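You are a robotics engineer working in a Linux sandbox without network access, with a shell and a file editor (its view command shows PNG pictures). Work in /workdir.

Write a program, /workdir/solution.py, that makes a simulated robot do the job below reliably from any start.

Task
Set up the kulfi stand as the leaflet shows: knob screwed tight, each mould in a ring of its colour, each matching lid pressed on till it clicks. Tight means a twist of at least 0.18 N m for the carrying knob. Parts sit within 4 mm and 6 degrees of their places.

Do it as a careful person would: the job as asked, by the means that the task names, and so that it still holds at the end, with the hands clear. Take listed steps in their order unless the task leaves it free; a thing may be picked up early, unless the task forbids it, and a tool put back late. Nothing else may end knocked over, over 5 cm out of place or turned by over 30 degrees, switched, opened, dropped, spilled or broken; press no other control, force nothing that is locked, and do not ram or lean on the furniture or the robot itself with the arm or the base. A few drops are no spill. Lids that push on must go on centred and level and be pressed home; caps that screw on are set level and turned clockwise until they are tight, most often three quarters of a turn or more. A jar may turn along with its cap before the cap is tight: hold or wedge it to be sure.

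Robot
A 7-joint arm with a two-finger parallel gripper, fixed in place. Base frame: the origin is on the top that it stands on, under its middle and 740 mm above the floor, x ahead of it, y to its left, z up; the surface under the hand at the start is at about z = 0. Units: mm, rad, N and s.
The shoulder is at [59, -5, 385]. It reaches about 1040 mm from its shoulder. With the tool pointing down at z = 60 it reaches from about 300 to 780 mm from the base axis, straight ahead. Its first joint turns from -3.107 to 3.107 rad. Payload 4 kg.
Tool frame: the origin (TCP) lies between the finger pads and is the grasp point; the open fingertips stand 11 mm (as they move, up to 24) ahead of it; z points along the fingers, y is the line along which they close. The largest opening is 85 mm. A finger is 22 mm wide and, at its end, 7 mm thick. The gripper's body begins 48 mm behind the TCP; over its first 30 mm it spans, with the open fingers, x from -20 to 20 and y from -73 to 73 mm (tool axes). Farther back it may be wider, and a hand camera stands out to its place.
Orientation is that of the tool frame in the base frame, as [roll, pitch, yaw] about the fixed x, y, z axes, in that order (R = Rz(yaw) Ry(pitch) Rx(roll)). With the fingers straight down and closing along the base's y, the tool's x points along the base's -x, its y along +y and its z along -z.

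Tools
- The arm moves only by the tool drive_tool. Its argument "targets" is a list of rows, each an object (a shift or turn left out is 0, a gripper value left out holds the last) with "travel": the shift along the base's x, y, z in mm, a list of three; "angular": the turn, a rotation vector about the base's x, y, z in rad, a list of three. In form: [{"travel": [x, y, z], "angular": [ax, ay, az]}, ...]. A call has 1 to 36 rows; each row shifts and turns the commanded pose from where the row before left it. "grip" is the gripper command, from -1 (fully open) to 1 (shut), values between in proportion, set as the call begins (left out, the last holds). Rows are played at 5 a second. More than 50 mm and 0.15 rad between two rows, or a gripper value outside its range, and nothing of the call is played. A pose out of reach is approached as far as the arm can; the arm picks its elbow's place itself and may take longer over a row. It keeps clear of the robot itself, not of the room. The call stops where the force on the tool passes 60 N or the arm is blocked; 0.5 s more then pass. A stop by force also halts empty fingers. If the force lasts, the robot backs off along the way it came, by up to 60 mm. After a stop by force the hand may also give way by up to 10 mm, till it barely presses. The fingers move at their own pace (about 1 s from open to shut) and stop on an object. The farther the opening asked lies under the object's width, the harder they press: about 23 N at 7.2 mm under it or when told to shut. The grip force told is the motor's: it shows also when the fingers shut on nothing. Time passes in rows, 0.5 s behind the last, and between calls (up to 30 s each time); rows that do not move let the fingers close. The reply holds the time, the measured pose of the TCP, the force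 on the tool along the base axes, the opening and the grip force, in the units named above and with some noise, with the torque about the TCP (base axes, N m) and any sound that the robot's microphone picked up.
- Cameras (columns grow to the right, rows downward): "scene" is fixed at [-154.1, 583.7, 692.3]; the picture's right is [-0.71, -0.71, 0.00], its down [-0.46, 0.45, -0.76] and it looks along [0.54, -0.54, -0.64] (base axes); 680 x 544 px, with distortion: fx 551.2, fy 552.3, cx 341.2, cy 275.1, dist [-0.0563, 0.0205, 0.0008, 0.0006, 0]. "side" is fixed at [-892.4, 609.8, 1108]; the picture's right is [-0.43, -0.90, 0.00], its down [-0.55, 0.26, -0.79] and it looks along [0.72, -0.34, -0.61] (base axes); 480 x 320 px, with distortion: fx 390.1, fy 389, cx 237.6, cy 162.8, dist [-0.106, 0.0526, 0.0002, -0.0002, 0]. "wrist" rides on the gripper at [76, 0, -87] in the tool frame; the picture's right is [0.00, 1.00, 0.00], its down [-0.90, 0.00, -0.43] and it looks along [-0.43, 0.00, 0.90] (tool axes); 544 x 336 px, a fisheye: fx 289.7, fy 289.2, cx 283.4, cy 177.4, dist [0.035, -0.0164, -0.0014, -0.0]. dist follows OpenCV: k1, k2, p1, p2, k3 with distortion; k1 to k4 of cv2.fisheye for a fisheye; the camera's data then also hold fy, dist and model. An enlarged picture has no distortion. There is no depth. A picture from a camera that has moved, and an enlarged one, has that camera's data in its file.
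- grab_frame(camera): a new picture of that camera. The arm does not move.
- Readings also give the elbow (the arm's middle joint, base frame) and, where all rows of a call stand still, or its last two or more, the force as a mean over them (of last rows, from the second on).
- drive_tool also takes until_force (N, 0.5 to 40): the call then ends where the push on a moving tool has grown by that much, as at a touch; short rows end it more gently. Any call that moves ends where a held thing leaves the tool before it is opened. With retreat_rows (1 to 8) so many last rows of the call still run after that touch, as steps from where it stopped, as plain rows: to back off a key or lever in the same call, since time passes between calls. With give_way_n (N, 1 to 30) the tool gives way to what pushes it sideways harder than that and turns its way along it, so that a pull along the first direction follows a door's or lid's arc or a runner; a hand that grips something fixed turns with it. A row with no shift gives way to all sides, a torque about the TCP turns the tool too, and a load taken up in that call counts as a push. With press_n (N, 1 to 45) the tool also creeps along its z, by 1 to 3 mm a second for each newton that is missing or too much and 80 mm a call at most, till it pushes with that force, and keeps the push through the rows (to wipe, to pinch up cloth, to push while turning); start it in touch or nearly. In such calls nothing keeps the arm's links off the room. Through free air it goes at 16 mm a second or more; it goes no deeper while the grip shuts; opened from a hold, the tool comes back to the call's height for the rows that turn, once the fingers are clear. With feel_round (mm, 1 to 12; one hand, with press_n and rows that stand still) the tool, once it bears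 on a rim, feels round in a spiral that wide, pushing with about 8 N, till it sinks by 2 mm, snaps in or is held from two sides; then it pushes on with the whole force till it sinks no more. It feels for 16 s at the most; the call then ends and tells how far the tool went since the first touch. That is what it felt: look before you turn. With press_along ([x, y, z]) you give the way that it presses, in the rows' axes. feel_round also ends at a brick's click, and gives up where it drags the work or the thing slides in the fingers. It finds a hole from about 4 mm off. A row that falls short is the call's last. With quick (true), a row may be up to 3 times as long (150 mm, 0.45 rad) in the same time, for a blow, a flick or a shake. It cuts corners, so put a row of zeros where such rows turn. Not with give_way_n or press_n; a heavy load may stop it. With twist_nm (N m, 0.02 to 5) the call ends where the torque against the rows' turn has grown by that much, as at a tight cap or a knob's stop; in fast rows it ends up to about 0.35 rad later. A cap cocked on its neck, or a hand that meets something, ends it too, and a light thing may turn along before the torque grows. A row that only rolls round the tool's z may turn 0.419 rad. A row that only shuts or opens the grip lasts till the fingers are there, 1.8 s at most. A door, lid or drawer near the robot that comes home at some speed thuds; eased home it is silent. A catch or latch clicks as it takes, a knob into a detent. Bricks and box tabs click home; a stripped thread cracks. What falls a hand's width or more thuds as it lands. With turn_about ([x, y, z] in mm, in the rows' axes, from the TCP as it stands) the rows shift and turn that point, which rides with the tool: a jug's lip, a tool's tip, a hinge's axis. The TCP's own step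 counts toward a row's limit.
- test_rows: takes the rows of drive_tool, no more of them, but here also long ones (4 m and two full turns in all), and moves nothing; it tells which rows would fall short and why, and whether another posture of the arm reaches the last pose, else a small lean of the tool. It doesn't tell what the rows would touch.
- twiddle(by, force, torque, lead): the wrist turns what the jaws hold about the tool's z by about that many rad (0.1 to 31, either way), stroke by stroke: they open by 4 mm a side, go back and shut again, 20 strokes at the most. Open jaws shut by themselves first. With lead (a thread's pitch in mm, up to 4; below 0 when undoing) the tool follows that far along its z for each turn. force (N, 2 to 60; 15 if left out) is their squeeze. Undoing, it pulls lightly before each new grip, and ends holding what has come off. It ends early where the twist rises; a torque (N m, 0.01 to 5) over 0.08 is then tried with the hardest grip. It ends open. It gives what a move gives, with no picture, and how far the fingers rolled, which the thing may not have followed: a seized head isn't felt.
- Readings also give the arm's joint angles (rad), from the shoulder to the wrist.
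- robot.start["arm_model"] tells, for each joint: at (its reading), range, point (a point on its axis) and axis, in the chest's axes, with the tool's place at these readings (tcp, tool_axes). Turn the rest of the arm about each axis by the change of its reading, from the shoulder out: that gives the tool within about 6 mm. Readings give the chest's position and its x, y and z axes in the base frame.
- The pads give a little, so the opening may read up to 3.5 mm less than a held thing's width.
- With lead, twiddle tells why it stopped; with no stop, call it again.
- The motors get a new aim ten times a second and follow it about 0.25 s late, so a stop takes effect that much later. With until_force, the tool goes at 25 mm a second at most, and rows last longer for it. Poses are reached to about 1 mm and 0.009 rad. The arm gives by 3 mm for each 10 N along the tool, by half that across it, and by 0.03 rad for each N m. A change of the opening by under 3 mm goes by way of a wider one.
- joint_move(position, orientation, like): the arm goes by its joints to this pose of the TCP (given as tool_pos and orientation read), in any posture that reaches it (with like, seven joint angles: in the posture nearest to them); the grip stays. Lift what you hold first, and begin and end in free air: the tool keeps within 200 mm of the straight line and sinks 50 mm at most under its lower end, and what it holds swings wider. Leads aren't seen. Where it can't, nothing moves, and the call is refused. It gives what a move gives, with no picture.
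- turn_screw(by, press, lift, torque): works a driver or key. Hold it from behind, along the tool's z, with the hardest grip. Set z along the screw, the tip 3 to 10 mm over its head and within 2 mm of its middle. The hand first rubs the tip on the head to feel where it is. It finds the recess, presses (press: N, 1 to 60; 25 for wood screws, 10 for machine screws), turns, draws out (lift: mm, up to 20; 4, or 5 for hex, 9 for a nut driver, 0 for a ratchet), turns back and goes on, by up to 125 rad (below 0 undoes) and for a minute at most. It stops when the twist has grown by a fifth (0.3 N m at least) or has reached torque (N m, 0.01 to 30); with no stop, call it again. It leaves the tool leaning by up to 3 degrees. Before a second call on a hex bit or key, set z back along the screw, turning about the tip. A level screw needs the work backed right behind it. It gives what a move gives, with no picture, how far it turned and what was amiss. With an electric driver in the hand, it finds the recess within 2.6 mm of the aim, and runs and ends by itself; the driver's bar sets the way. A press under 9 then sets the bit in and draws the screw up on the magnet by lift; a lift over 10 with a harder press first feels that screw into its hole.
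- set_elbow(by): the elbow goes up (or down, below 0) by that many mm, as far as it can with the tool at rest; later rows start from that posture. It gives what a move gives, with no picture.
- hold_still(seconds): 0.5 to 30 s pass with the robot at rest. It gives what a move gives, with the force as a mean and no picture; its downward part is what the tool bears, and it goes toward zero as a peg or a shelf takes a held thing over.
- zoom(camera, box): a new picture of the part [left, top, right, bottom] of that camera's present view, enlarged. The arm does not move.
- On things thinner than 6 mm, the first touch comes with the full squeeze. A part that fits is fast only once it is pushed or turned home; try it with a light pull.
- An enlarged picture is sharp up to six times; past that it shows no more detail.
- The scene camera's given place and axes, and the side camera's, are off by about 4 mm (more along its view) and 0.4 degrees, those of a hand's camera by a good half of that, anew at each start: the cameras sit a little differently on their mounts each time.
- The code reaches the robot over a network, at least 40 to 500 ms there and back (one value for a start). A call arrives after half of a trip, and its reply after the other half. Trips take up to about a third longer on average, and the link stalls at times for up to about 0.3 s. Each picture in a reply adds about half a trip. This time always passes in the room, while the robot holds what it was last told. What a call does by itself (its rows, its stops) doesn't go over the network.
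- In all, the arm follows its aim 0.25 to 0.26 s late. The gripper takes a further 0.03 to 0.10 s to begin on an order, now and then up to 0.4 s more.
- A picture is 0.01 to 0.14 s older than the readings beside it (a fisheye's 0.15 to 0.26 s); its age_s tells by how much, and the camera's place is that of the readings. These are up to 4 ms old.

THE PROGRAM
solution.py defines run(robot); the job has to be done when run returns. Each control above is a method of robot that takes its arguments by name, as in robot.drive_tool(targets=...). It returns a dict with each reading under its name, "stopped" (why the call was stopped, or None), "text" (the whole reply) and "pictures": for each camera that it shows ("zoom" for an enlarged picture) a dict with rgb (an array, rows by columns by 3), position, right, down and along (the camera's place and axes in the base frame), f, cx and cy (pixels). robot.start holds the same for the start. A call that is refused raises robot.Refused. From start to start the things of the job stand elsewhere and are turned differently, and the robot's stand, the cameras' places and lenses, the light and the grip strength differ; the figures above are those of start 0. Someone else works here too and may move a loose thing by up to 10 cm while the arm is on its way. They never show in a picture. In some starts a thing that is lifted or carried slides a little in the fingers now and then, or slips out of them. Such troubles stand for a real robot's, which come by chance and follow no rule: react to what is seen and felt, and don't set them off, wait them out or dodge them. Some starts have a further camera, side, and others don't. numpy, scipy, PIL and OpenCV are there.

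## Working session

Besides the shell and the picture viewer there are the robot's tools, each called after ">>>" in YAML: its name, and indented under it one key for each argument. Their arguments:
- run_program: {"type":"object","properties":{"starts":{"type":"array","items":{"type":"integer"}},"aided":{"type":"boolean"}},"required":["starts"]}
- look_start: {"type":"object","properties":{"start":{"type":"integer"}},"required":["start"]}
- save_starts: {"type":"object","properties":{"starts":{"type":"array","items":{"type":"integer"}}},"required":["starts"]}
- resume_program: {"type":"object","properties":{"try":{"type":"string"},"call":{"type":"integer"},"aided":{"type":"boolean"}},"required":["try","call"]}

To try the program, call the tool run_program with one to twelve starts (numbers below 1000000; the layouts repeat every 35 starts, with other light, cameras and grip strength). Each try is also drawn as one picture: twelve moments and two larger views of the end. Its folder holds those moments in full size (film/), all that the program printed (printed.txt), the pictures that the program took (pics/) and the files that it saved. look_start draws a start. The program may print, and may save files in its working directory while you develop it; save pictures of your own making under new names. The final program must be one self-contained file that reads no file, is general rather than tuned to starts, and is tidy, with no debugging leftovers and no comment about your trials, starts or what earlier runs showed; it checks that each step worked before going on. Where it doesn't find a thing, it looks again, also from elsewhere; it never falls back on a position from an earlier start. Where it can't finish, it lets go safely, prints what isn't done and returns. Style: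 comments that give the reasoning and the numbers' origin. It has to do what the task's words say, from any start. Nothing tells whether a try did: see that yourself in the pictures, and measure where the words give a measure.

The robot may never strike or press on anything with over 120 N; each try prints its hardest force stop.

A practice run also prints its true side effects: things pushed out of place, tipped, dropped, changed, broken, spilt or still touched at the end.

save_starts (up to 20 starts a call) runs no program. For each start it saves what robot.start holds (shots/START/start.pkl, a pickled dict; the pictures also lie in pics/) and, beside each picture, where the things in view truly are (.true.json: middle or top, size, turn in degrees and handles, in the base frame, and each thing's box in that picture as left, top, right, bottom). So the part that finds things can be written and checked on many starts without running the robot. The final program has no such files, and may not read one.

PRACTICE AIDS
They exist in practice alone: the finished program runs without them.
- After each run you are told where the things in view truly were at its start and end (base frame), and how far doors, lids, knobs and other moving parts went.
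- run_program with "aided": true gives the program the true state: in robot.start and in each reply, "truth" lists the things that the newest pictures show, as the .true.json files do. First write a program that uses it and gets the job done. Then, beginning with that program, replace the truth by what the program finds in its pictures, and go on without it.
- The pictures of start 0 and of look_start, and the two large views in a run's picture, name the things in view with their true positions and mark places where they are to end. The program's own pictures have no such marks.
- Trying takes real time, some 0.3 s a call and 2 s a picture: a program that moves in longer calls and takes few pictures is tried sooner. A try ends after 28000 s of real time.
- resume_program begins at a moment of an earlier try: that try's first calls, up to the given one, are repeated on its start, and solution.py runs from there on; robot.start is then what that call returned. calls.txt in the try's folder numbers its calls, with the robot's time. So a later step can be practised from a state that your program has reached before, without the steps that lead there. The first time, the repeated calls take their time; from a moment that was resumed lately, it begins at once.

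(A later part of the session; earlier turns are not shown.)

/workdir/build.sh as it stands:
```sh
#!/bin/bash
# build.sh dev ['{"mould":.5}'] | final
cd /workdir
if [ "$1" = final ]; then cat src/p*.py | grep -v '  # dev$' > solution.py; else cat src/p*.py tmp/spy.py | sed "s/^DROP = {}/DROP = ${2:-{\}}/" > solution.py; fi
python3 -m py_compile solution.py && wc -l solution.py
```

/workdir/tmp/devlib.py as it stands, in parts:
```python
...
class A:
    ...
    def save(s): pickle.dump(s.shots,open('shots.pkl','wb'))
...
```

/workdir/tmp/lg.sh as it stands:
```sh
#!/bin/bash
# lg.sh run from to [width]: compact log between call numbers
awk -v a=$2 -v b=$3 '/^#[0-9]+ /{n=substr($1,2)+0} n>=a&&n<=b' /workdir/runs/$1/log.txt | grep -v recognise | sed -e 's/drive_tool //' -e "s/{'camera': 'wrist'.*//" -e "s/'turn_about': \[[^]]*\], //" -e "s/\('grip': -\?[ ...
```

>>> run_program:
  starts: [100,101,102,103,104,105,106,107,108,109,110,111]
  aided: false

```text
start 100: the program ran to its end; ended at 897 s after 506 calls; force stops 0; side effects: none; picture: runs/043_start100/film.png
truly, at the start (base frame, mm): kulfi stand middle [503.0, -82.0, 44.0], turned -44.0 degrees; spacer tube middle [352.0, -150.0, 18.0], turned 5.0 degrees; ring rack middle [314.0, 81.0, 15.0], turned -18.0 degrees; kulfi mould middle [569.0, -221.0, 40.0], turned -38.0 degrees; kulfi mould middle [663.0, -307.0, 40.0], turned 140.0 degrees; kulfi mould middle [584.0, 91.0, 40.0], turned -53.0 degrees; kulfi mould middle [498.0, -391.0, 40.0], turned 16.0 degrees; kulfi mould middle [844.0, -170.0, 40.0], turned 156.0 degrees; kulfi mould middle [669.0, -41.0, 40.0], turned -25.0 degrees; carrying knob middle [462.0, 192.0, 29.0], turned -23.0 degrees; mould lid middle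 [728.0, -225.0, 7.0], turned 154.0 degrees; mould lid middle [418.0, -312.0, 7.0], turned -29.0 degrees; mould lid middle [756.0, -113.0, 7.0], turned -101.0 degrees; mould lid middle [383.0, -237.0, 7.0], turned 160.0 degrees; mould lid middle [670.0, -164.0, 7.0], turned 168.0 degrees; mould lid middle [787.0, -271.0, 7.0], turned 114.0 degrees
truly, at the end (base frame, mm): kulfi stand middle [503.0, -82.0, 44.0], turned -44.0 degrees; spacer tube middle [503.0, -82.0, 25.0], turned 14.0 degrees; ring rack middle [503.0, -81.0, 58.0], turned -45.0 degrees; kulfi mould middle [548.0, -124.0, 47.0], turned -29.0 degrees; kulfi mould middle [442.0, -99.0, 47.0], turned 77.0 degrees; kulfi mould middle [487.0, -141.0, 47.0], turned -104.0 degrees; kulfi mould middle [459.0, -38.0, 47.0], turned -23.0 degrees; kulfi mould middle [562.0, -66.0, 47.0], turned 89.0 degrees; kulfi mould middle [519.0, -22.0, 47.0], turned -24.0 degrees; carrying knob middle [503.0, -82.0, 101.0], turned -36.0 degrees; mould lid middle [459.0, -38.0, 84.0], turned 159.0 degrees; mould lid middle [442.0, -99.0, 84.0], turned -77.0 degrees; mould lid middle [519.0, -22.0, 84.0], turned -71.0 degrees; mould lid middle [548.0, -124.0, 84.0], turned 166.0 degrees; mould lid middle [562.0, -66.0, 84.0], turned 169.0 degrees; mould lid middle [487.0, -141.0, 84.0], turned 93.0 degrees
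the white spacer is not between the fingers; looking again
the white spacer is not where it was; looking again
the yellow mould did not go home; looking again
the yellow mould did not go home; looking again
the yellow mould did not go home; looking again
the stand is set up

start 101: the program ran to its end; ended at 795 s after 388 calls; force stops 0; side effects: none; picture: runs/043_start101/film.png
truly, at the start (base frame, mm): kulfi stand middle [467.0, -50.0, 44.0], turned -45.0 degrees; spacer tube middle [723.0, -69.0, 18.0], turned -74.0 degrees; ring rack middle [235.0, 68.0, 15.0], turned -42.0 degrees; kulfi mould middle [898.0, -116.0, 40.0], turned -172.0 degrees; kulfi mould middle [643.0, -9.0, 40.0], turned 10.0 degrees; kulfi mould middle [671.0, -121.0, 40.0], turned 42.0 degrees; kulfi mould middle [575.0, -130.0, 40.0], turned -11.0 degrees; kulfi mould middle [644.0, -210.0, 40.0], turned -78.0 degrees; kulfi mould middle [881.0, -35.0, 40.0], turned 29.0 degrees; carrying knob middle [485.0, 115.0, 29.0], turned 104.0 degrees; mould lid middle [390.0, -277.0, 7.0], turned 19.0 degrees; mould lid middle [481.0, -251.0, 7.0], turned 9.0 degrees; mould lid middle [664.0, -338.0, 7.0], turned 80.0 degrees; mould lid middle [376.0, -379.0, 7.0], turned -122.0 degrees; mould lid middle [318.0, -120.0, 7.0], turned -124.0 degrees; mould lid middle [773.0, -174.0, 7.0], turned -103.0 degrees
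truly, at the end (base frame, mm): kulfi stand middle [466.0, -49.0, 44.0], turned -45.0 degrees; spacer tube middle [466.0, -49.0, 25.0], turned -76.0 degrees; ring rack middle [465.0, -49.0, 58.0], turned -46.0 degrees; kulfi mould middle [422.0, -5.0, 47.0], turned -173.0 degrees; kulfi mould middle [405.0, -66.0, 47.0], turned -45.0 degrees; kulfi mould middle [481.0, 11.0, 47.0], turned 40.0 degrees; kulfi mould middle [509.0, -93.0, 47.0], turned 29.0 degrees; kulfi mould middle [525.0, -34.0, 47.0], turned -77.0 degrees; kulfi mould middle [449.0, -109.0, 47.0], turned 109.0 degrees; carrying knob middle [466.0, -49.0, 101.0], turned 90.0 degrees; mould lid middle [422.0, -5.0, 84.0], turned 66.0 degrees; mould lid middle [525.0, -34.0, 84.0], turned 6.0 degrees; mould lid middle [481.0, 11.0, 84.0], turned 103.0 degrees; mould lid middle [509.0, -93.0, 84.0], turned -98.0 degrees; mould lid middle [405.0, -66.0, 84.0], turned -139.0 degrees; mould lid middle [449.0, -109.0, 84.0], turned -120.0 degrees
the stand is set up

start 102: the program ran to its end; ended at 838 s after 418 calls; force stops 0; side effects: none; picture: runs/043_start102/film.png
truly, at the start (base frame, mm): kulfi stand middle [311.0, -91.0, 44.0], turned -34.0 degrees; spacer tube middle [710.0, -89.0, 18.0], turned 14.0 degrees; ring rack middle [228.0, 229.0, 15.0], turned 53.0 degrees; kulfi mould middle [777.0, 56.0, 40.0], turned 134.0 degrees; kulfi mould middle [635.0, -129.0, 40.0], turned -90.0 degrees; kulfi mould middle [392.0, 57.0, 40.0], turned -22.0 degrees; kulfi mould middle [476.0, 52.0, 40.0], turned -48.0 degrees; kulfi mould middle [761.0, -163.0, 40.0], turned -30.0 degrees; kulfi mould middle [515.0, -12.0, 40.0], turned 12.0 degrees; carrying knob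 middle [433.0, 112.0, 29.0], turned -33.0 degrees; mould lid middle [516.0, -161.0, 7.0], turned -3.0 degrees; mould lid middle [398.0, -419.0, 7.0], turned 112.0 degrees; mould lid middle [601.0, 4.0, 7.0], turned -140.0 degrees; mould lid middle [417.0, -233.0, 7.0], turned -105.0 degrees; mould lid middle [537.0, -336.0, 7.0], turned -158.0 degrees; mould lid middle [614.0, -256.0, 7.0], turned -66.0 degrees
truly, at the end (base frame, mm): kulfi stand middle [310.0, -93.0, 44.0], turned -36.0 degrees; spacer tube middle [310.0, -92.0, 25.0], turned 15.0 degrees; ring rack middle [310.0, -93.0, 58.0], turned 84.0 degrees; kulfi mould middle [316.0, -30.0, 47.0], turned 17.0 degrees; kulfi mould middle [361.0, -129.0, 47.0], turned -91.0 degrees; kulfi mould middle [366.0, -68.0, 47.0], turned -60.0 degrees; kulfi mould middle [304.0, -154.0, 47.0], turned -49.0 degrees; kulfi mould middle [260.0, -56.0, 47.0], turned 147.0 degrees; kulfi mould middle [253.0, -119.0, 47.0], turned -54.0 degrees; carrying knob middle [310.0, -93.0, 101.0], turned -65.0 degrees; mould lid middle [316.0, -30.0, 84.0], turned -6.0 degrees; mould lid middle [361.0, -129.0, 84.0], turned 137.0 degrees; mould lid middle [366.0, -68.0, 84.0], turned 154.0 degrees; mould lid middle [304.0, -154.0, 84.0], turned -104.0 degrees; mould lid middle [260.0, -56.0, 84.0], turned 116.0 degrees; mould lid middle [253.0, -119.0, 84.0], turned 161.0 degrees
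stopped in row 10: the held thing left the tool; the commanded pose is now the measured one; looking again
the yellow lid was dropped
the pink lid is not between the fingers; looking again
the stand is set up

start 103: the program ran to its end; ended at 1060 s after 440 calls; force stops 0; side effects: none; picture: runs/043_start103/film.png
truly, at the start (base frame, mm): kulfi stand middle [432.0, -85.0, 44.0], turned -45.0 degrees; spacer tube middle [421.0, 163.0, 18.0], turned 172.0 degrees; ring rack middle [262.0, 106.0, 15.0], turned -25.0 degrees; kulfi mould middle [319.0, -249.0, 40.0], turned -150.0 degrees; kulfi mould middle [424.0, -276.0, 40.0], turned -34.0 degrees; kulfi mould middle [707.0, -218.0, 40.0], turned -31.0 degrees; kulfi mould middle [507.0, -248.0, 40.0], turned -42.0 degrees; kulfi mould middle [605.0, -56.0, 40.0], turned 125.0 degrees; kulfi mould middle [757.0, -160.0, 40.0], turned 62.0 degrees; carrying knob middle [638.0, -147.0, 29.0], turned -169.0 degrees; mould lid middle [562.0, -179.0, 7.0], turned 76.0 degrees; mould lid middle [480.0, -350.0, 7.0], turned -26.0 degrees; mould lid middle [671.0, -333.0, 7.0], turned 31.0 degrees; mould lid middle [601.0, -291.0, 7.0], turned -11.0 degrees; mould lid middle [779.0, 56.0, 7.0], turned 89.0 degrees; mould lid middle [551.0, -410.0, 7.0], turned -110.0 degrees
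truly, at the end (base frame, mm): kulfi stand middle [431.0, -83.0, 44.0], turned -44.0 degrees; spacer tube middle [431.0, -83.0, 25.0], turned 173.0 degrees; ring rack middle [430.0, -83.0, 58.0], turned -44.0 degrees; kulfi mould middle [385.0, -40.0, 47.0], turned -91.0 degrees; kulfi mould middle [489.0, -66.0, 47.0], turned -96.0 degrees; kulfi mould middle [416.0, -143.0, 47.0], turned -19.0 degrees; kulfi mould middle [476.0, -126.0, 47.0], turned 15.0 degrees; kulfi mould middle [371.0, -99.0, 47.0], turned 113.0 degrees; kulfi mould middle [445.0, -23.0, 47.0], turned 80.0 degrees; carrying knob middle [431.0, -83.0, 101.0], turned 179.0 degrees; mould lid middle [385.0, -40.0, 84.0], turned 80.0 degrees; mould lid middle [489.0, -66.0, 84.0], turned -71.0 degrees; mould lid middle [445.0, -23.0, 84.0], turned 48.0 degrees; mould lid middle [476.0, -126.0, 84.0], turned -6.0 degrees; mould lid middle [371.0, -99.0, 84.0], turned 39.0 degrees; mould lid middle [416.0, -143.0, 84.0], turned -159.0 degrees
the yellow lid is not between the fingers; looking again
the yellow lid is not where it was; looking again
the stand is set up

start 104: the program ran to its end; ended at 703 s after 355 calls; force stops 0; side effects: none; picture: runs/043_start104/film.png
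truly, at the start (base frame, mm): kulfi stand middle [293.0, -263.0, 44.0], turned -91.0 degrees; spacer tube middle [449.0, -213.0, 18.0], turned 58.0 degrees; ring rack middle [295.0, -3.0, 15.0], turned -56.0 degrees; kulfi mould middle [377.0, -572.0, 40.0], turned -145.0 degrees; kulfi mould middle [339.0, -483.0, 40.0], turned -18.0 degrees; kulfi mould middle [201.0, -517.0, 40.0], turned -69.0 degrees; kulfi mould middle [471.0, -321.0, 40.0], turned -158.0 degrees; kulfi mould middle [449.0, -531.0, 40.0], turned -39.0 degrees; kulfi mould middle [321.0, -405.0, 40.0], turned 176.0 degrees; carrying knob middle [215.0, -421.0, 29.0], turned -81.0 degrees; mould lid middle [40.0, -339.0, 7.0], turned -71.0 degrees; mould lid middle [115.0, -449.0, 7.0], turned 66.0 degrees; mould lid middle [270.0, -488.0, 7.0], turned -84.0 degrees; mould lid middle [296.0, -598.0, 7.0], turned 25.0 degrees; mould lid middle [558.0, -466.0, 7.0], turned -126.0 degrees; mould lid middle [85.0, -231.0, 7.0], turned 166.0 degrees
truly, at the end (base frame, mm): kulfi stand middle [293.0, -263.0, 44.0], turned -91.0 degrees; spacer tube middle [293.0, -263.0, 25.0], turned 60.0 degrees; ring rack middle [293.0, -262.0, 58.0], turned -31.0 degrees; kulfi mould middle [345.0, -295.0, 47.0], turned 125.0 degrees; kulfi mould middle [347.0, -233.0, 47.0], turned -12.0 degrees; kulfi mould middle [291.0, -325.0, 47.0], turned -19.0 degrees; kulfi mould middle [240.0, -230.0, 47.0], turned 142.0 degrees; kulfi mould middle [239.0, -292.0, 47.0], turned -44.0 degrees; kulfi mould middle [295.0, -201.0, 47.0], turned -145.0 degrees; carrying knob middle [293.0, -263.0, 101.0], turned -96.0 degrees; mould lid middle [345.0, -295.0, 84.0], turned -92.0 degrees; mould lid middle [239.0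, -292.0, 84.0], turned 0.0 degrees; mould lid middle [295.0, -201.0, 84.0], turned -81.0 degrees; mould lid middle [240.0, -230.0, 84.0], turned -116.0 degrees; mould lid middle [347.0, -233.0, 84.0], turned -107.0 degrees; mould lid middle [291.0, -325.0, 84.0], turned 165.0 degrees
the stand is set up

start 105: the program ran to its end; ended at 771 s after 370 calls; force stops 0; side effects: none; picture: runs/043_start105/film.png
truly, at the start (base frame, mm): kulfi stand middle [361.0, 56.0, 44.0], turned -45.0 degrees; spacer tube middle [523.0, 41.0, 18.0], turned 34.0 degrees; ring rack middle [166.0, 212.0, 15.0], turned -24.0 degrees; kulfi mould middle [363.0, -128.0, 40.0], turned 169.0 degrees; kulfi mould middle [611.0, 68.0, 40.0], turned -64.0 degrees; kulfi mould middle [677.0, 148.0, 40.0], turned -36.0 degrees; kulfi mould middle [742.0, 112.0, 40.0], turned -164.0 degrees; kulfi mould middle [723.0, -75.0, 40.0], turned 180.0 degrees; kulfi mould middle [589.0, -16.0, 40.0], turned -132.0 degrees; carrying knob middle [315.0, 351.0, 29.0], turned 73.0 degrees; mould lid middle [450.0, -54.0, 7.0], turned -62.0 degrees; mould lid middle [517.0, -104.0, 7.0], turned 72.0 degrees; mould lid middle [564.0, -180.0, 7.0], turned 92.0 degrees; mould lid middle [373.0, -276.0, 7.0], turned -172.0 degrees; mould lid middle [202.0, -25.0, 7.0], turned 175.0 degrees; mould lid middle [455.0, 192.0, 7.0], turned -15.0 degrees
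truly, at the end (base frame, mm): kulfi stand middle [361.0, 56.0, 44.0], turned -45.0 degrees; spacer tube middle [361.0, 57.0, 25.0], turned 31.0 degrees; ring rack middle [361.0, 56.0, 58.0], turned -45.0 degrees; kulfi mould middle [404.0, 13.0, 47.0], turned -173.0 degrees; kulfi mould middle [420.0, 72.0, 47.0], turned -7.0 degrees; kulfi mould middle [344.0, -3.0, 47.0], turned 25.0 degrees; kulfi mould middle [317.0, 101.0, 47.0], turned 132.0 degrees; kulfi mould middle [302.0, 41.0, 47.0], turned 84.0 degrees; kulfi mould middle [378.0, 116.0, 47.0], turned -132.0 degrees; carrying knob middle [361.0, 56.0, 101.0], turned 58.0 degrees; mould lid middle [317.0, 101.0, 84.0], turned -63.0 degrees; mould lid middle [420.0, 72.0, 84.0], turned 29.0 degrees; mould lid middle [344.0, -3.0, 84.0], turned 89.0 degrees; mould lid middle [404.0, 13.0, 84.0], turned -77.0 degrees; mould lid middle [302.0, 41.0, 84.0], turned 180.0 degrees; mould lid middle [378.0, 116.0, 84.0], turned 20.0 degrees
the green lid is not between the fingers; looking again
the stand is set up

start 106: the program ran to its end; ended at 841 s after 362 calls; force stops 0; side effects: none; picture: runs/043_start106/film.png
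truly, at the start (base frame, mm): kulfi stand middle [425.0, -35.0, 44.0], turned -46.0 degrees; spacer tube middle [734.0, 12.0, 18.0], turned 118.0 degrees; ring rack middle [263.0, 133.0, 15.0], turned -51.0 degrees; kulfi mould middle [482.0, -165.0, 40.0], turned 171.0 degrees; kulfi mould middle [731.0, -177.0, 40.0], turned -54.0 degrees; kulfi mould middle [800.0, -6.0, 40.0], turned 175.0 degrees; kulfi mould middle [319.0, -126.0, 40.0], turned -59.0 degrees; kulfi mould middle [517.0, 95.0, 40.0], turned 35.0 degrees; kulfi mould middle [703.0, -79.0, 40.0], turned 56.0 degrees; carrying knob middle [443.0, 218.0, 29.0], turned -150.0 degrees; mould lid middle [632.0, -182.0, 7.0], turned -103.0 degrees; mould lid middle [572.0, -257.0, 7.0], turned 136.0 degrees; mould lid middle [375.0, -233.0, 7.0], turned -102.0 degrees; mould lid middle [467.0, -285.0, 7.0], turned -131.0 degrees; mould lid middle [607.0, -86.0, 7.0], turned 46.0 degrees; mould lid middle [683.0, -248.0, 7.0], turned 76.0 degrees
truly, at the end (base frame, mm): kulfi stand middle [422.0, -34.0, 44.0], turned -47.0 degrees; spacer tube middle [421.0, -33.0, 25.0], turned 116.0 degrees; ring rack middle [421.0, -33.0, 58.0], turned -47.0 degrees; kulfi mould middle [463.0, -78.0, 47.0], turned 174.0 degrees; kulfi mould middle [481.0, -19.0, 47.0], turned -170.0 degrees; kulfi mould middle [403.0, -93.0, 47.0], turned -117.0 degrees; kulfi mould middle [379.0, 11.0, 47.0], turned -23.0 degrees; kulfi mould middle [360.0, -48.0, 47.0], turned -24.0 degrees; kulfi mould middle [439.0, 25.0, 47.0], turned 60.0 degrees; carrying knob middle [421.0, -33.0, 101.0], turned -165.0 degrees; mould lid middle [379.0, 11.0, 84.0], turned -92.0 degrees; mould lid middle [481.0, -19.0, 84.0], turned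 -147.0 degrees; mould lid middle [439.0, 25.0, 84.0], turned -106.0 degrees; mould lid middle [463.0, -78.0, 84.0], turned -84.0 degrees; mould lid middle [360.0, -48.0, 84.0], turned 31.0 degrees; mould lid middle [403.0, -93.0, 84.0], turned 61.0 degrees
the stand is set up

start 107: the program ran to its end; ended at 838 s after 408 calls; force stops 0; side effects: none; picture: runs/043_start107/film.png
truly, at the start (base frame, mm): kulfi stand middle [420.0, -58.0, 44.0], turned -138.0 degrees; spacer tube middle [489.0, 126.0, 18.0], turned 98.0 degrees; ring rack middle [226.0, 110.0, 15.0], turned -48.0 degrees; kulfi mould middle [685.0, -168.0, 40.0], turned -152.0 degrees; kulfi mould middle [574.0, -25.0, 40.0], turned -178.0 degrees; kulfi mould middle [623.0, 45.0, 40.0], turned 15.0 degrees; kulfi mould middle [413.0, -229.0, 40.0], turned -45.0 degrees; kulfi mould middle [849.0, -10.0, 40.0], turned -104.0 degrees; kulfi mould middle [796.0, 68.0, 40.0], turned -113.0 degrees; carrying knob middle [321.0, 276.0, 29.0], turned -94.0 degrees; mould lid middle [448.0, -313.0, 7.0], turned 178.0 degrees; mould lid middle [744.0, -100.0, 7.0], turned -9.0 degrees; mould lid middle [653.0, -239.0, 7.0], turned 175.0 degrees; mould lid middle [589.0, -287.0, 7.0], turned -71.0 degrees; mould lid middle [493.0, -192.0, 7.0], turned -22.0 degrees; mould lid middle [602.0, -150.0, 7.0], turned -44.0 degrees
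truly, at the end (base frame, mm): kulfi stand middle [420.0, -59.0, 44.0], turned -138.0 degrees; spacer tube middle [421.0, -59.0, 25.0], turned 101.0 degrees; ring rack middle [421.0, -59.0, 58.0], turned -138.0 degrees; kulfi mould middle [467.0, -18.0, 47.0], turned -153.0 degrees; kulfi mould middle [407.0, 1.0, 47.0], turned 179.0 degrees; kulfi mould middle [479.0, -78.0, 47.0], turned 84.0 degrees; kulfi mould middle [374.0, -101.0, 47.0], turned -44.0 degrees; kulfi mould middle [434.0, -119.0, 47.0], turned 9.0 degrees; kulfi mould middle [361.0, -39.0, 47.0], turned -149.0 degrees; carrying knob middle [420.0, -59.0, 101.0], turned -113.0 degrees; mould lid middle [467.0, -18.0, 84.0], turned 132.0 degrees; mould lid middle [407.0, 1.0, 84.0], turned -74.0 degrees; mould lid middle [479.0, -78.0, 84.0], turned 82.0 degrees; mould lid middle [374.0, -101.0, 84.0], turned -129.0 degrees; mould lid middle [434.0, -119.0, 84.0], turned -23.0 degrees; mould lid middle [361.0, -39.0, 84.0], turned 0.0 degrees
stopped in row 7: the held thing left the tool; the commanded pose is now the measured one; looking again
the rack was dropped
the stand is set up

start 108: the program ran to its end; ended at 666 s after 375 calls; force stops 0; side effects: none; picture: runs/043_start108/film.png
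truly, at the start (base frame, mm): kulfi stand middle [332.0, -115.0, 44.0], turned 139.0 degrees; spacer tube middle [709.0, 76.0, 18.0], turned 162.0 degrees; ring rack middle [347.0, 187.0, 15.0], turned -18.0 degrees; kulfi mould middle [337.0, -305.0, 40.0], turned 13.0 degrees; kulfi mould middle [518.0, -38.0, 40.0], turned 159.0 degrees; kulfi mould middle [607.0, -22.0, 40.0], turned -63.0 degrees; kulfi mould middle [565.0, -176.0, 40.0], turned 150.0 degrees; kulfi mould middle [703.0, -58.0, 40.0], turned -108.0 degrees; kulfi mould middle [654.0, -191.0, 40.0], turned -134.0 degrees; carrying knob middle [475.0, 54.0, 29.0], turned -128.0 degrees; mould lid middle [557.0, 90.0, 7.0], turned -158.0 degrees; mould lid middle [434.0, -239.0, 7.0], turned -166.0 degrees; mould lid middle [605.0, -242.0, 7.0], turned 46.0 degrees; mould lid middle [408.0, 24.0, 7.0], turned -40.0 degrees; mould lid middle [735.0, -160.0, 7.0], turned -31.0 degrees; mould lid middle [507.0, -278.0, 7.0], turned -130.0 degrees
truly, at the end (base frame, mm): kulfi stand middle [332.0, -116.0, 44.0], turned 138.0 degrees; spacer tube middle [333.0, -116.0, 25.0], turned 158.0 degrees; ring rack middle [332.0, -117.0, 58.0], turned -42.0 degrees; kulfi mould middle [377.0, -157.0, 47.0], turned 35.0 degrees; kulfi mould middle [391.0, -98.0, 47.0], turned 99.0 degrees; kulfi mould middle [319.0, -177.0, 47.0], turned 2.0 degrees; kulfi mould middle [286.0, -74.0, 47.0], turned 84.0 degrees; kulfi mould middle [272.0, -135.0, 47.0], turned -166.0 degrees; kulfi mould middle [343.0, -56.0, 47.0], turned -105.0 degrees; carrying knob middle [332.0, -116.0, 101.0], turned -147.0 degrees; mould lid middle [286.0, -74.0, 84.0], turned -51.0 degrees; mould lid middle [391.0, -98.0, 84.0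], turned 163.0 degrees; mould lid middle [319.0, -177.0, 84.0], turned 35.0 degrees; mould lid middle [377.0, -157.0, 84.0], turned -41.0 degrees; mould lid middle [272.0, -135.0, 84.0], turned -177.0 degrees; mould lid middle [343.0, -56.0, 84.0], turned -131.0 degrees
the white spacer is not between the fingers; looking again
the stand is set up

start 109: the program ran to its end; ended at 684 s after 378 calls; force stops 0; side effects: none; picture: runs/043_start109/film.png
truly, at the start (base frame, mm): kulfi stand middle [432.0, -156.0, 44.0], turned -45.0 degrees; spacer tube middle [561.0, -208.0, 18.0], turned 72.0 degrees; ring rack middle [294.0, 25.0, 15.0], turned -43.0 degrees; kulfi mould middle [738.0, -338.0, 40.0], turned 67.0 degrees; kulfi mould middle [487.0, -15.0, 40.0], turned 26.0 degrees; kulfi mould middle [606.0, -278.0, 40.0], turned 67.0 degrees; kulfi mould middle [369.0, -409.0, 40.0], turned 126.0 degrees; kulfi mould middle [674.0, -209.0, 40.0], turned 2.0 degrees; kulfi mould middle [720.0, -142.0, 40.0], turned -139.0 degrees; carrying knob middle [383.0, 105.0, 29.0], turned 149.0 degrees; mould lid middle [324.0, -265.0, 7.0], turned 34.0 degrees; mould lid middle [487.0, -348.0, 7.0], turned -90.0 degrees; mould lid middle [638.0, -375.0, 7.0], turned -161.0 degrees; mould lid middle [549.0, -431.0, 7.0], turned 147.0 degrees; mould lid middle [518.0, -252.0, 7.0], turned 70.0 degrees; mould lid middle [800.0, -220.0, 7.0], turned 6.0 degrees
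truly, at the end (base frame, mm): kulfi stand middle [432.0, -156.0, 44.0], turned -45.0 degrees; spacer tube middle [432.0, -155.0, 25.0], turned 71.0 degrees; ring rack middle [432.0, -156.0, 58.0], turned -45.0 degrees; kulfi mould middle [476.0, -199.0, 47.0], turned 52.0 degrees; kulfi mould middle [491.0, -140.0, 47.0], turned 26.0 degrees; kulfi mould middle [415.0, -215.0, 47.0], turned 71.0 degrees; kulfi mould middle [388.0, -112.0, 47.0], turned 78.0 degrees; kulfi mould middle [372.0, -171.0, 47.0], turned 119.0 degrees; kulfi mould middle [448.0, -96.0, 47.0], turned -179.0 degrees; carrying knob middle [431.0, -155.0, 101.0], turned 129.0 degrees; mould lid middle [476.0, -199.0, 84.0], turned 44.0 degrees; mould lid middle [491.0, -140.0, 84.0], turned -136.0 degrees; mould lid middle [415.0, -215.0, 84.0], turned -158.0 degrees; mould lid middle [388.0, -112.0, 84.0], turned -157.0 degrees; mould lid middle [372.0, -171.0, 84.0], turned 98.0 degrees; mould lid middle [448.0, -96.0, 84.0], turned -51.0 degrees
the stand is set up

start 110: the program ran to its end; ended at 776 s after 387 calls; force stops 0; side effects: none; picture: runs/043_start110/film.png
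truly, at the start (base frame, mm): kulfi stand middle [396.0, 21.0, 44.0], turned -45.0 degrees; spacer tube middle [593.0, 24.0, 18.0], turned -160.0 degrees; ring rack middle [207.0, 176.0, 15.0], turned -40.0 degrees; kulfi mould middle [528.0, -114.0, 40.0], turned 140.0 degrees; kulfi mould middle [529.0, -227.0, 40.0], turned 8.0 degrees; kulfi mould middle [381.0, 255.0, 40.0], turned 141.0 degrees; kulfi mould middle [298.0, -188.0, 40.0], turned 91.0 degrees; kulfi mould middle [710.0, -87.0, 40.0], turned -138.0 degrees; kulfi mould middle [641.0, -28.0, 40.0], turned 33.0 degrees; carrying knob middle [538.0, 57.0, 29.0], turned -138.0 degrees; mould lid middle [352.0, -109.0, 7.0], turned -43.0 degrees; mould lid middle [435.0, -285.0, 7.0], turned -68.0 degrees; mould lid middle [660.0, -159.0, 7.0], turned 83.0 degrees; mould lid middle [628.0, -237.0, 7.0], turned -33.0 degrees; mould lid middle [717.0, 51.0, 7.0], turned -99.0 degrees; mould lid middle [562.0, -52.0, 7.0], turned -47.0 degrees
truly, at the end (base frame, mm): kulfi stand middle [397.0, 21.0, 44.0], turned -46.0 degrees; spacer tube middle [396.0, 22.0, 25.0], turned -160.0 degrees; ring rack middle [397.0, 22.0, 58.0], turned -46.0 degrees; kulfi mould middle [439.0, -22.0, 47.0], turned 165.0 degrees; kulfi mould middle [456.0, 37.0, 47.0], turned 7.0 degrees; kulfi mould middle [414.0, 82.0, 47.0], turned -162.0 degrees; kulfi mould middle [353.0, 66.0, 47.0], turned -145.0 degrees; kulfi mould middle [336.0, 7.0, 47.0], turned 163.0 degrees; kulfi mould middle [381.0, -38.0, 47.0], turned 37.0 degrees; carrying knob middle [396.0, 21.0, 101.0], turned -158.0 degrees; mould lid middle [439.0, -22.0, 84.0], turned -26.0 degrees; mould lid middle [456.0, 37.0, 84.0], turned -94.0 degrees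; mould lid middle [414.0, 82.0, 84.0], turned 80.0 degrees; mould lid middle [353.0, 66.0, 84.0], turned -35.0 degrees; mould lid middle [336.0, 7.0, 84.0], turned -163.0 degrees; mould lid middle [381.0, -38.0, 84.0], turned -62.0 degrees
stopped in row 9: the held thing left the tool; the commanded pose is now the measured one; looking again
the green mould was dropped
the stand is set up

start 111: the program ran to its end; ended at 660 s after 384 calls; force stops 0; side effects: none; picture: runs/043_start111/film.png
truly, at the start (base frame, mm): kulfi stand middle [391.0, -97.0, 44.0], turned 138.0 degrees; spacer tube middle [589.0, -142.0, 18.0], turned -118.0 degrees; ring rack middle [280.0, 111.0, 15.0], turned -10.0 degrees; kulfi mould middle [738.0, -197.0, 40.0], turned -19.0 degrees; kulfi mould middle [757.0, -75.0, 40.0], turned 18.0 degrees; kulfi mould middle [680.0, -46.0, 40.0], turned -137.0 degrees; kulfi mould middle [491.0, -345.0, 40.0], turned 127.0 degrees; kulfi mould middle [618.0, -83.0, 40.0], turned 139.0 degrees; kulfi mould middle [678.0, -141.0, 40.0], turned 65.0 degrees; carrying knob middle [504.0, 33.0, 29.0], turned 97.0 degrees; mould lid middle [440.0, -255.0, 7.0], turned -80.0 degrees; mould lid middle [313.0, -267.0, 7.0], turned -30.0 degrees; mould lid middle [617.0, -290.0, 7.0], turned -117.0 degrees; mould lid middle [559.0, -376.0, 7.0], turned 165.0 degrees; mould lid middle [410.0, -334.0, 7.0], turned 129.0 degrees; mould lid middle [535.0, -216.0, 7.0], turned -97.0 degrees
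truly, at the end (base frame, mm): kulfi stand middle [392.0, -95.0, 44.0], turned 139.0 degrees; spacer tube middle [392.0, -96.0, 25.0], turned -119.0 degrees; ring rack middle [391.0, -95.0, 58.0], turned 18.0 degrees; kulfi mould middle [451.0, -76.0, 47.0], turned -89.0 degrees; kulfi mould middle [380.0, -156.0, 47.0], turned 81.0 degrees; kulfi mould middle [345.0, -53.0, 47.0], turned -154.0 degrees; kulfi mould middle [333.0, -114.0, 47.0], turned 91.0 degrees; kulfi mould middle [404.0, -34.0, 47.0], turned 142.0 degrees; kulfi mould middle [438.0, -137.0, 47.0], turned 5.0 degrees; carrying knob middle [392.0, -95.0, 101.0], turned 86.0 degrees; mould lid middle [451.0, -76.0, 84.0], turned -80.0 degrees; mould lid middle [404.0, -34.0, 84.0], turned -27.0 degrees; mould lid middle [345.0, -53.0, 84.0], turned -33.0 degrees; mould lid middle [333.0, -114.0, 84.0], turned 81.0 degrees; mould lid middle [380.0, -156.0, 84.0], turned 79.0 degrees; mould lid middle [438.0, -137.0, 84.0], turned -55.0 degrees
the stand is set up
```

```bash
cd /workdir && md5sum solution.py && ls runs/043_start100 runs/043_start100/film; ls runs/043_start100/pics | tail -4; ls runs/043_start100/pics | wc -l; tail -3 runs/043_start100/calls.txt; python3 - <<'E'
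from PIL import Image, ImageDraw
import glob
W=Image.new('RGB',(4*400,3*330),'white')
for k,s in enumerate(range(100,112)):
    f=sorted(glob.glob(f'runs/043_start{s}/pics/*zoom*.png'))[-1]
    im=Image.open(f).convert('RGB'); im.thumbnail((400,330)); ImageDraw.Draw(im).text((4,4),str(s),fill='white'); W.paste(im,(k%4*400,k//4*330))
W.save('tmp/ends_043.png')
E
```

```text
b3b6545f76c6413bf6bdf38454898ae9  solution.py
runs/043_start100:
calls.txt
film
film.png
pics
printed.txt
solution.py

runs/043_start100/film:
00_0s.png
01_39s.png
02_77s.png
03_123s.png
04_173s.png
05_217s.png
06_301s.png
07_375s.png
08_516s.png
09_710s.png
10_793s.png
11_897s.png
550_zoom.json
550_zoom.png
557_zoom.json
557_zoom.png
188
504 894.9 s drive_tool
505 894.9 s zoom
506 897.2 s drive_tool
```

View /workdir/tmp/ends_043.png

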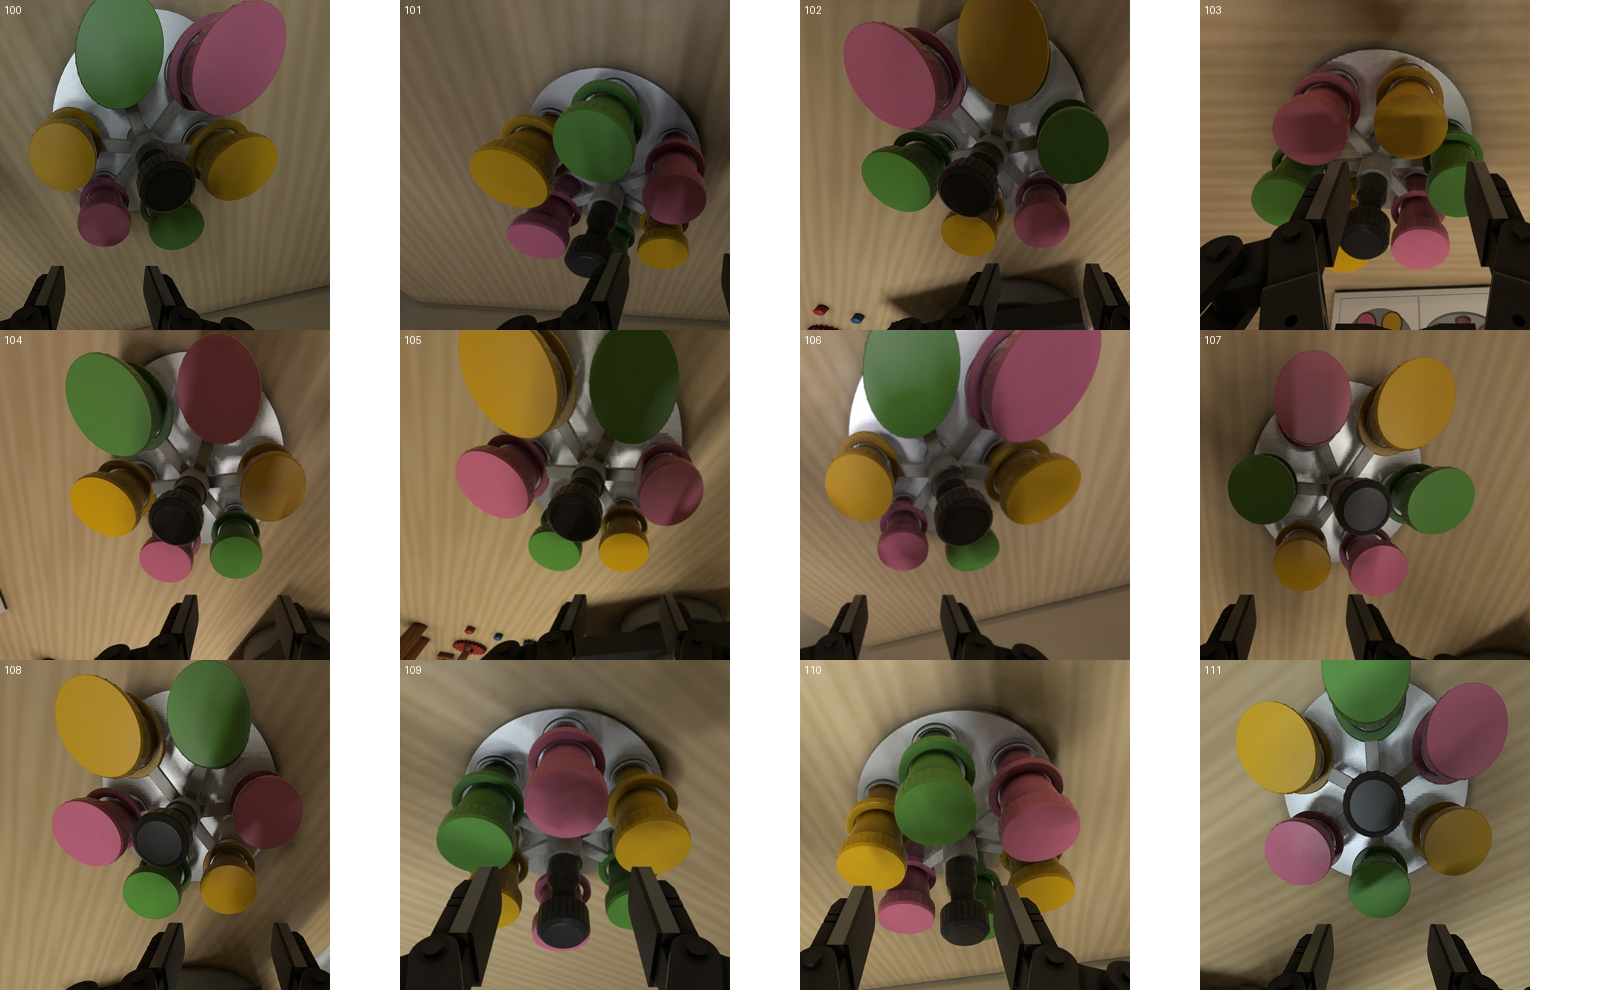

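```bash
cd /workdir && cat runs/043_start100/printed.txt | head -20; awk '$4!="drive_tool"{printf "%s:%s ", $1, substr($4,1,1)}' runs/043_start100/calls.txt; echo; ls runs/043_start100/pics | grep png | tr '\n' ' ' | sed 's/.png//g; s/_wrist/w/g; s/_zoom/z/g'; echo; grep -c "not between" runs/037*/log.txt | tr '\n' ' '; grep -c "did not go home" runs/037*/log.txt | tr '\n' ' '
```

```text
the white spacer is not between the fingers; looking again
the white spacer is not where it was; looking again
the yellow mould did not go home; looking again
the yellow mould did not go home; looking again
the yellow mould did not go home; looking again
the stand is set up
3:g 5:g 7:g 9:g 11:g 13:s 14:g 16:g 18:g 20:g 22:g 23:z 25:g 26:z 28:g 29:z 32:g 40:g 44:g 46:g 48:g 50:z 52:z 54:z 56:z 58:z 60:z 62:z 64:z 66:z 69:s 70:g 76:z 82:z 85:g 91:z 98:z 101:g 107:z 113:s 144:s 175:z 177:z 179:z 181:z 184:g 190:z 198:z 201:g 207:z 213:z 216:g 222:z 228:z 231:g 237:z 247:z 250:g 256:z 265:z 268:g 274:z 276:z 307:z 337:z 369:s 370:g 372:g 374:g 376:z 378:z 380:z 383:g 389:z 395:z 397:z 399:z 401:z 404:g 410:z 420:z 423:g 429:z 436:z 439:g 445:z 453:z 456:g 463:z 469:z 472:g 479:z 489:z 492:g 498:z 505:z 
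000_scene 000_side 000w 003w 006w 008w 010w 013w 017w 020w 022w 024w 027w 028z 030w 031z 034w 035z 039w 049w 055w 057w 060w 063z 065z 068z 071z 073z 076z 079z 081z 084z 089w 096z 103z 107w 114z 122z 125w 132z 209z 212z 214z 216z 220w 226z 235z 238w 244z 251z 254w 261z 267z 270w 277z 287z 290w 297z 306z 309w 316z 318z 350z 381z 416w 418w 420w 422z 424z 426z 430w 436z 442z 444z 446z 449z 452w 458z 468z 471w 478z 485z 488w 494z 503z 506w 513z 519z 522w 530z 540z 543w 550z 557z 
runs/037_start35/log.txt:0 runs/037_start36/log.txt:0 runs/037_start40/log.txt:0 runs/037_start44/log.txt:0 runs/037_start45/log.txt:0 runs/037_start50/log.txt:1 runs/037_start54/log.txt:0 runs/037_start57/log.txt:1 runs/037_start64/log.txt:0 runs/037_start66/log.txt:0 runs/037_start68/log.txt:1 runs/037_start71/log.txt:0 runs/037_start35/log.txt:1 runs/037_start36/log.txt:0 runs/037_start40/log.txt:0 runs/037_start44/log.txt:0 runs/037_start45/log.txt:0 runs/037_start50/log.txt:1 runs/037_start54/log.txt:0 runs/037_start57/log.txt:0 runs/037_start64/log.txt:0 runs/037_start66/log.txt:0 runs/037_start68/log.txt:0 runs/037_start71/log.txt:0 
```

```bash
cd /workdir && for r in 50 57 68; do n=$(awk '/^#[0-9]+ /{n=substr($1,2)} /not between/{print n; exit}' runs/037_start$r/log.txt); echo "== $r $n"; tmp/lg.sh 037_start$r $((n-3)) $((n+4)) 170 | grep -v "^   stand" | head -16; done; python3 - <<'E'
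from PIL import Image, ImageDraw
ims=[Image.open(f'/workdir/runs/043_start100/pics/{n}_zoom.png').convert('RGB') for n in (316,318,350,381)]
W=Image.new('RGB',(1600,520),'white')
for k,im in enumerate(ims): im.thumbnail((400,520)); W.paste(im,(k*400,0))
W.save('/workdir/tmp/v.png')
E
```

```text
== 50 93
#90 grab_frame 
   seen black knob [399.32 446.71   0.  ] shift 0.2 err [1.3, 0.7, -0.5]
   seen green mould [487.8  464.17   0.  ] shift 0.8 err [0.8, 0.2, 0.0]
   seen pink mould [522.57 589.97   0.  ] shift 1.8 err [1.6, 1.0, 0.0]
#91 {until_force: 6, n: 4, d: [-2.3, 0.4, -37.9]} t 160.4 [398.9, 446.6, 86.7] F [0.2, 0.2, -0.3] Mz 0.01 w 48.5  
#92 {until_force: 6, n: 2, d: [0.4, 0.1, -26.0]} t 162.0 [398.8, 447.7, 60.4] F [0.8, 0.1, 0.0] Mz 0.01 w 48.5  
#93 {grip: 1.0, n: 1, } t 163.3 [399.1, 447.6, 60.6] F [0.8, -0.7, 0.0] Mz -0.05 w 0.1  
TROUBLE the black knob is not between the fingers
#94 {grip: 0.80, n: 1, } t 164.3 [399.0, 447.6, 60.6] F [0.7, -0.4, 0.1] Mz 0.02 w 7.9  
#95 {until_force: 10, n: 4, d: [0.0, 0.0, 100.0]} t 168.9 [398.6, 446.9, 160.1] F [-0.1, -0.2, -0.3] Mz 0.03 w 7.9  
#96 {grip: -0.12, n: 1, } t 170.4 [398.7, 446.8, 160.1] F [-0.5, 0.3, 0.8] Mz -0.02 w 47.9  
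pick black knob [399.32 446.71   0.  ] merit 26.5 [399.32 446.71  60.71   0.53   0.     0.  ]
#97 {n: 12, d: [0.6, -0.1, -35.1]} t 173.6 [398.9, 447.5, 124.4] F [0.7, -0.2, 0.4] Mz 0.0 w 47.9  
== 57 263
#260 grab_frame 
   seen yellow lid [ 391.22 -218.83    0.  ] shift 1.6 err [-0.8, 0.2, -0.5]
#261 {until_force: 6, n: 5, d: [-2.0, -0.2, -85.4]} t 491.3 [390.9, -219.0, 40.2] F [-0.2, -0.2, 0.0] Mz -0.01 w 64.5  
#262 {until_force: 6, n: 1, d: [0.3, 0.2, -15.7]} t 492.6 [390.8, -218.8, 23.7] F [-0.3, 0.3, -0.4] Mz -0.02 w 64.5  
#263 {grip: 1.0, n: 1, } t 494.2 [390.9, -218.9, 24.0] F [-0.1, -1.5, 0.6] Mz 0.04 w 0.2  
TROUBLE the yellow lid is not between the fingers
#264 {grip: 0.80, n: 1, } t 495.2 [390.9, -218.9, 24.2] F [1.1, -0.1, 1.8] Mz -0.03 w 8.0  
#265 {until_force: 10, n: 4, d: [0.0, 0.0, 100.0]} t 499.9 [391.1, -218.6, 124.5] F [-0.8, 0.3, 0.1] Mz 0.04 w 8.0  
#266 {grip: -0.50, n: 1, } t 501.8 [391.1, -218.6, 124.2] F [0.2, -0.4, 0.0] Mz -0.01 w 63.8  
pick yellow lid [ 391.22 -218.83    0.  ] merit 24.6 [ 391.22 -218.83   24.47    0.33    0.      0.  ]
#267 {n: 14, d: [0.1, -0.2, 0.8]} t 505.5 [391.9, -219.1, 125.6] F [-0.6, 0.6, -0.5] Mz 0.02 w 63.8  
== 68 170
#167 {until_force: 6, n: 5, d: [0.3, -2.1, -58.8]} t 402.8 [419.7, 162.0, 65.7] F [0.1, -0.7, -0.1] Mz 0.01 w 41.5  
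#168 {n: 1, d: [0.6, 1.2, 0.5]} t 403.7 [420.2, 163.6, 66.8] F [-0.4, -1.0, -0.9] Mz -0.03 w 41.5  
#169 {until_force: 6, n: 1, d: [0.4, 0.1, -24.7]} t 405.3 [421.6, 162.6, 41.0] F [0.0, 0.0, -0.7] Mz -0.01 w 41.5  
#170 {grip: 1.0, n: 1, } t 406.8 [422.0, 162.7, 41.3] F [1.0, 0.2, -0.3] Mz 0.02 w 0.1  
TROUBLE the white spacer is not between the fingers
#171 {grip: 0.80, n: 1, } t 407.9 [422.0, 162.6, 41.3] F [-0.2, -0.9, 0.4] Mz 0.01 w 7.9  
#172 {until_force: 10, n: 5, d: [0.0, 0.0, 100.0]} t 412.6 [422.9, 164.2, 140.4] F [-0.9, 0.3, 0.5] Mz -0.01 w 7.9  
#173 {grip: 0.01, n: 1, } t 414.0 [423.1, 164.0, 140.4] F [0.4, 0.0, -0.7] Mz -0.02 w 42.0  
pick white spacer [420.59 163.73   0.  ] merit 26.5 [420.59 163.73  42.13   0.82   0.     0.  ]
#174 {n: 12, d: [-2.5, -0.3, -15.4]} t 417.2 [419.5, 164.1, 124.4] F [0.6, 0.6, -0.2] Mz -0.02 w 42.0  
```

View /workdir/tmp/v.png

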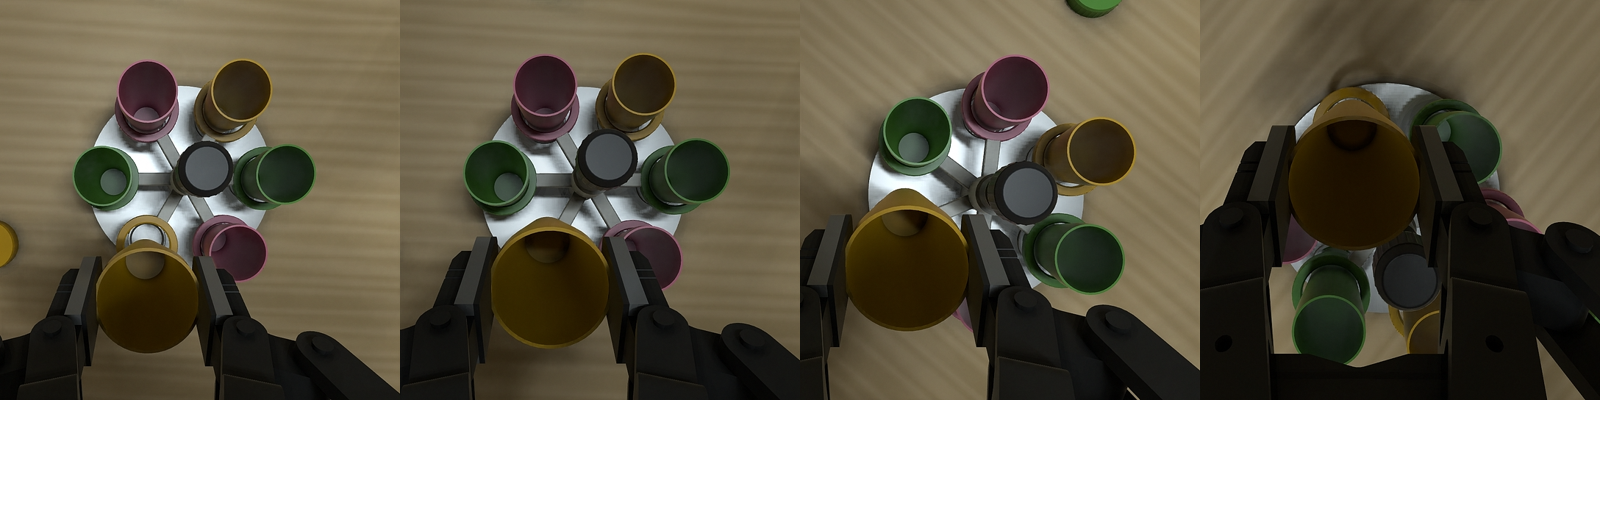

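```bash
cd /workdir && ./build.sh dev
```

```text
2098 solution.py
```

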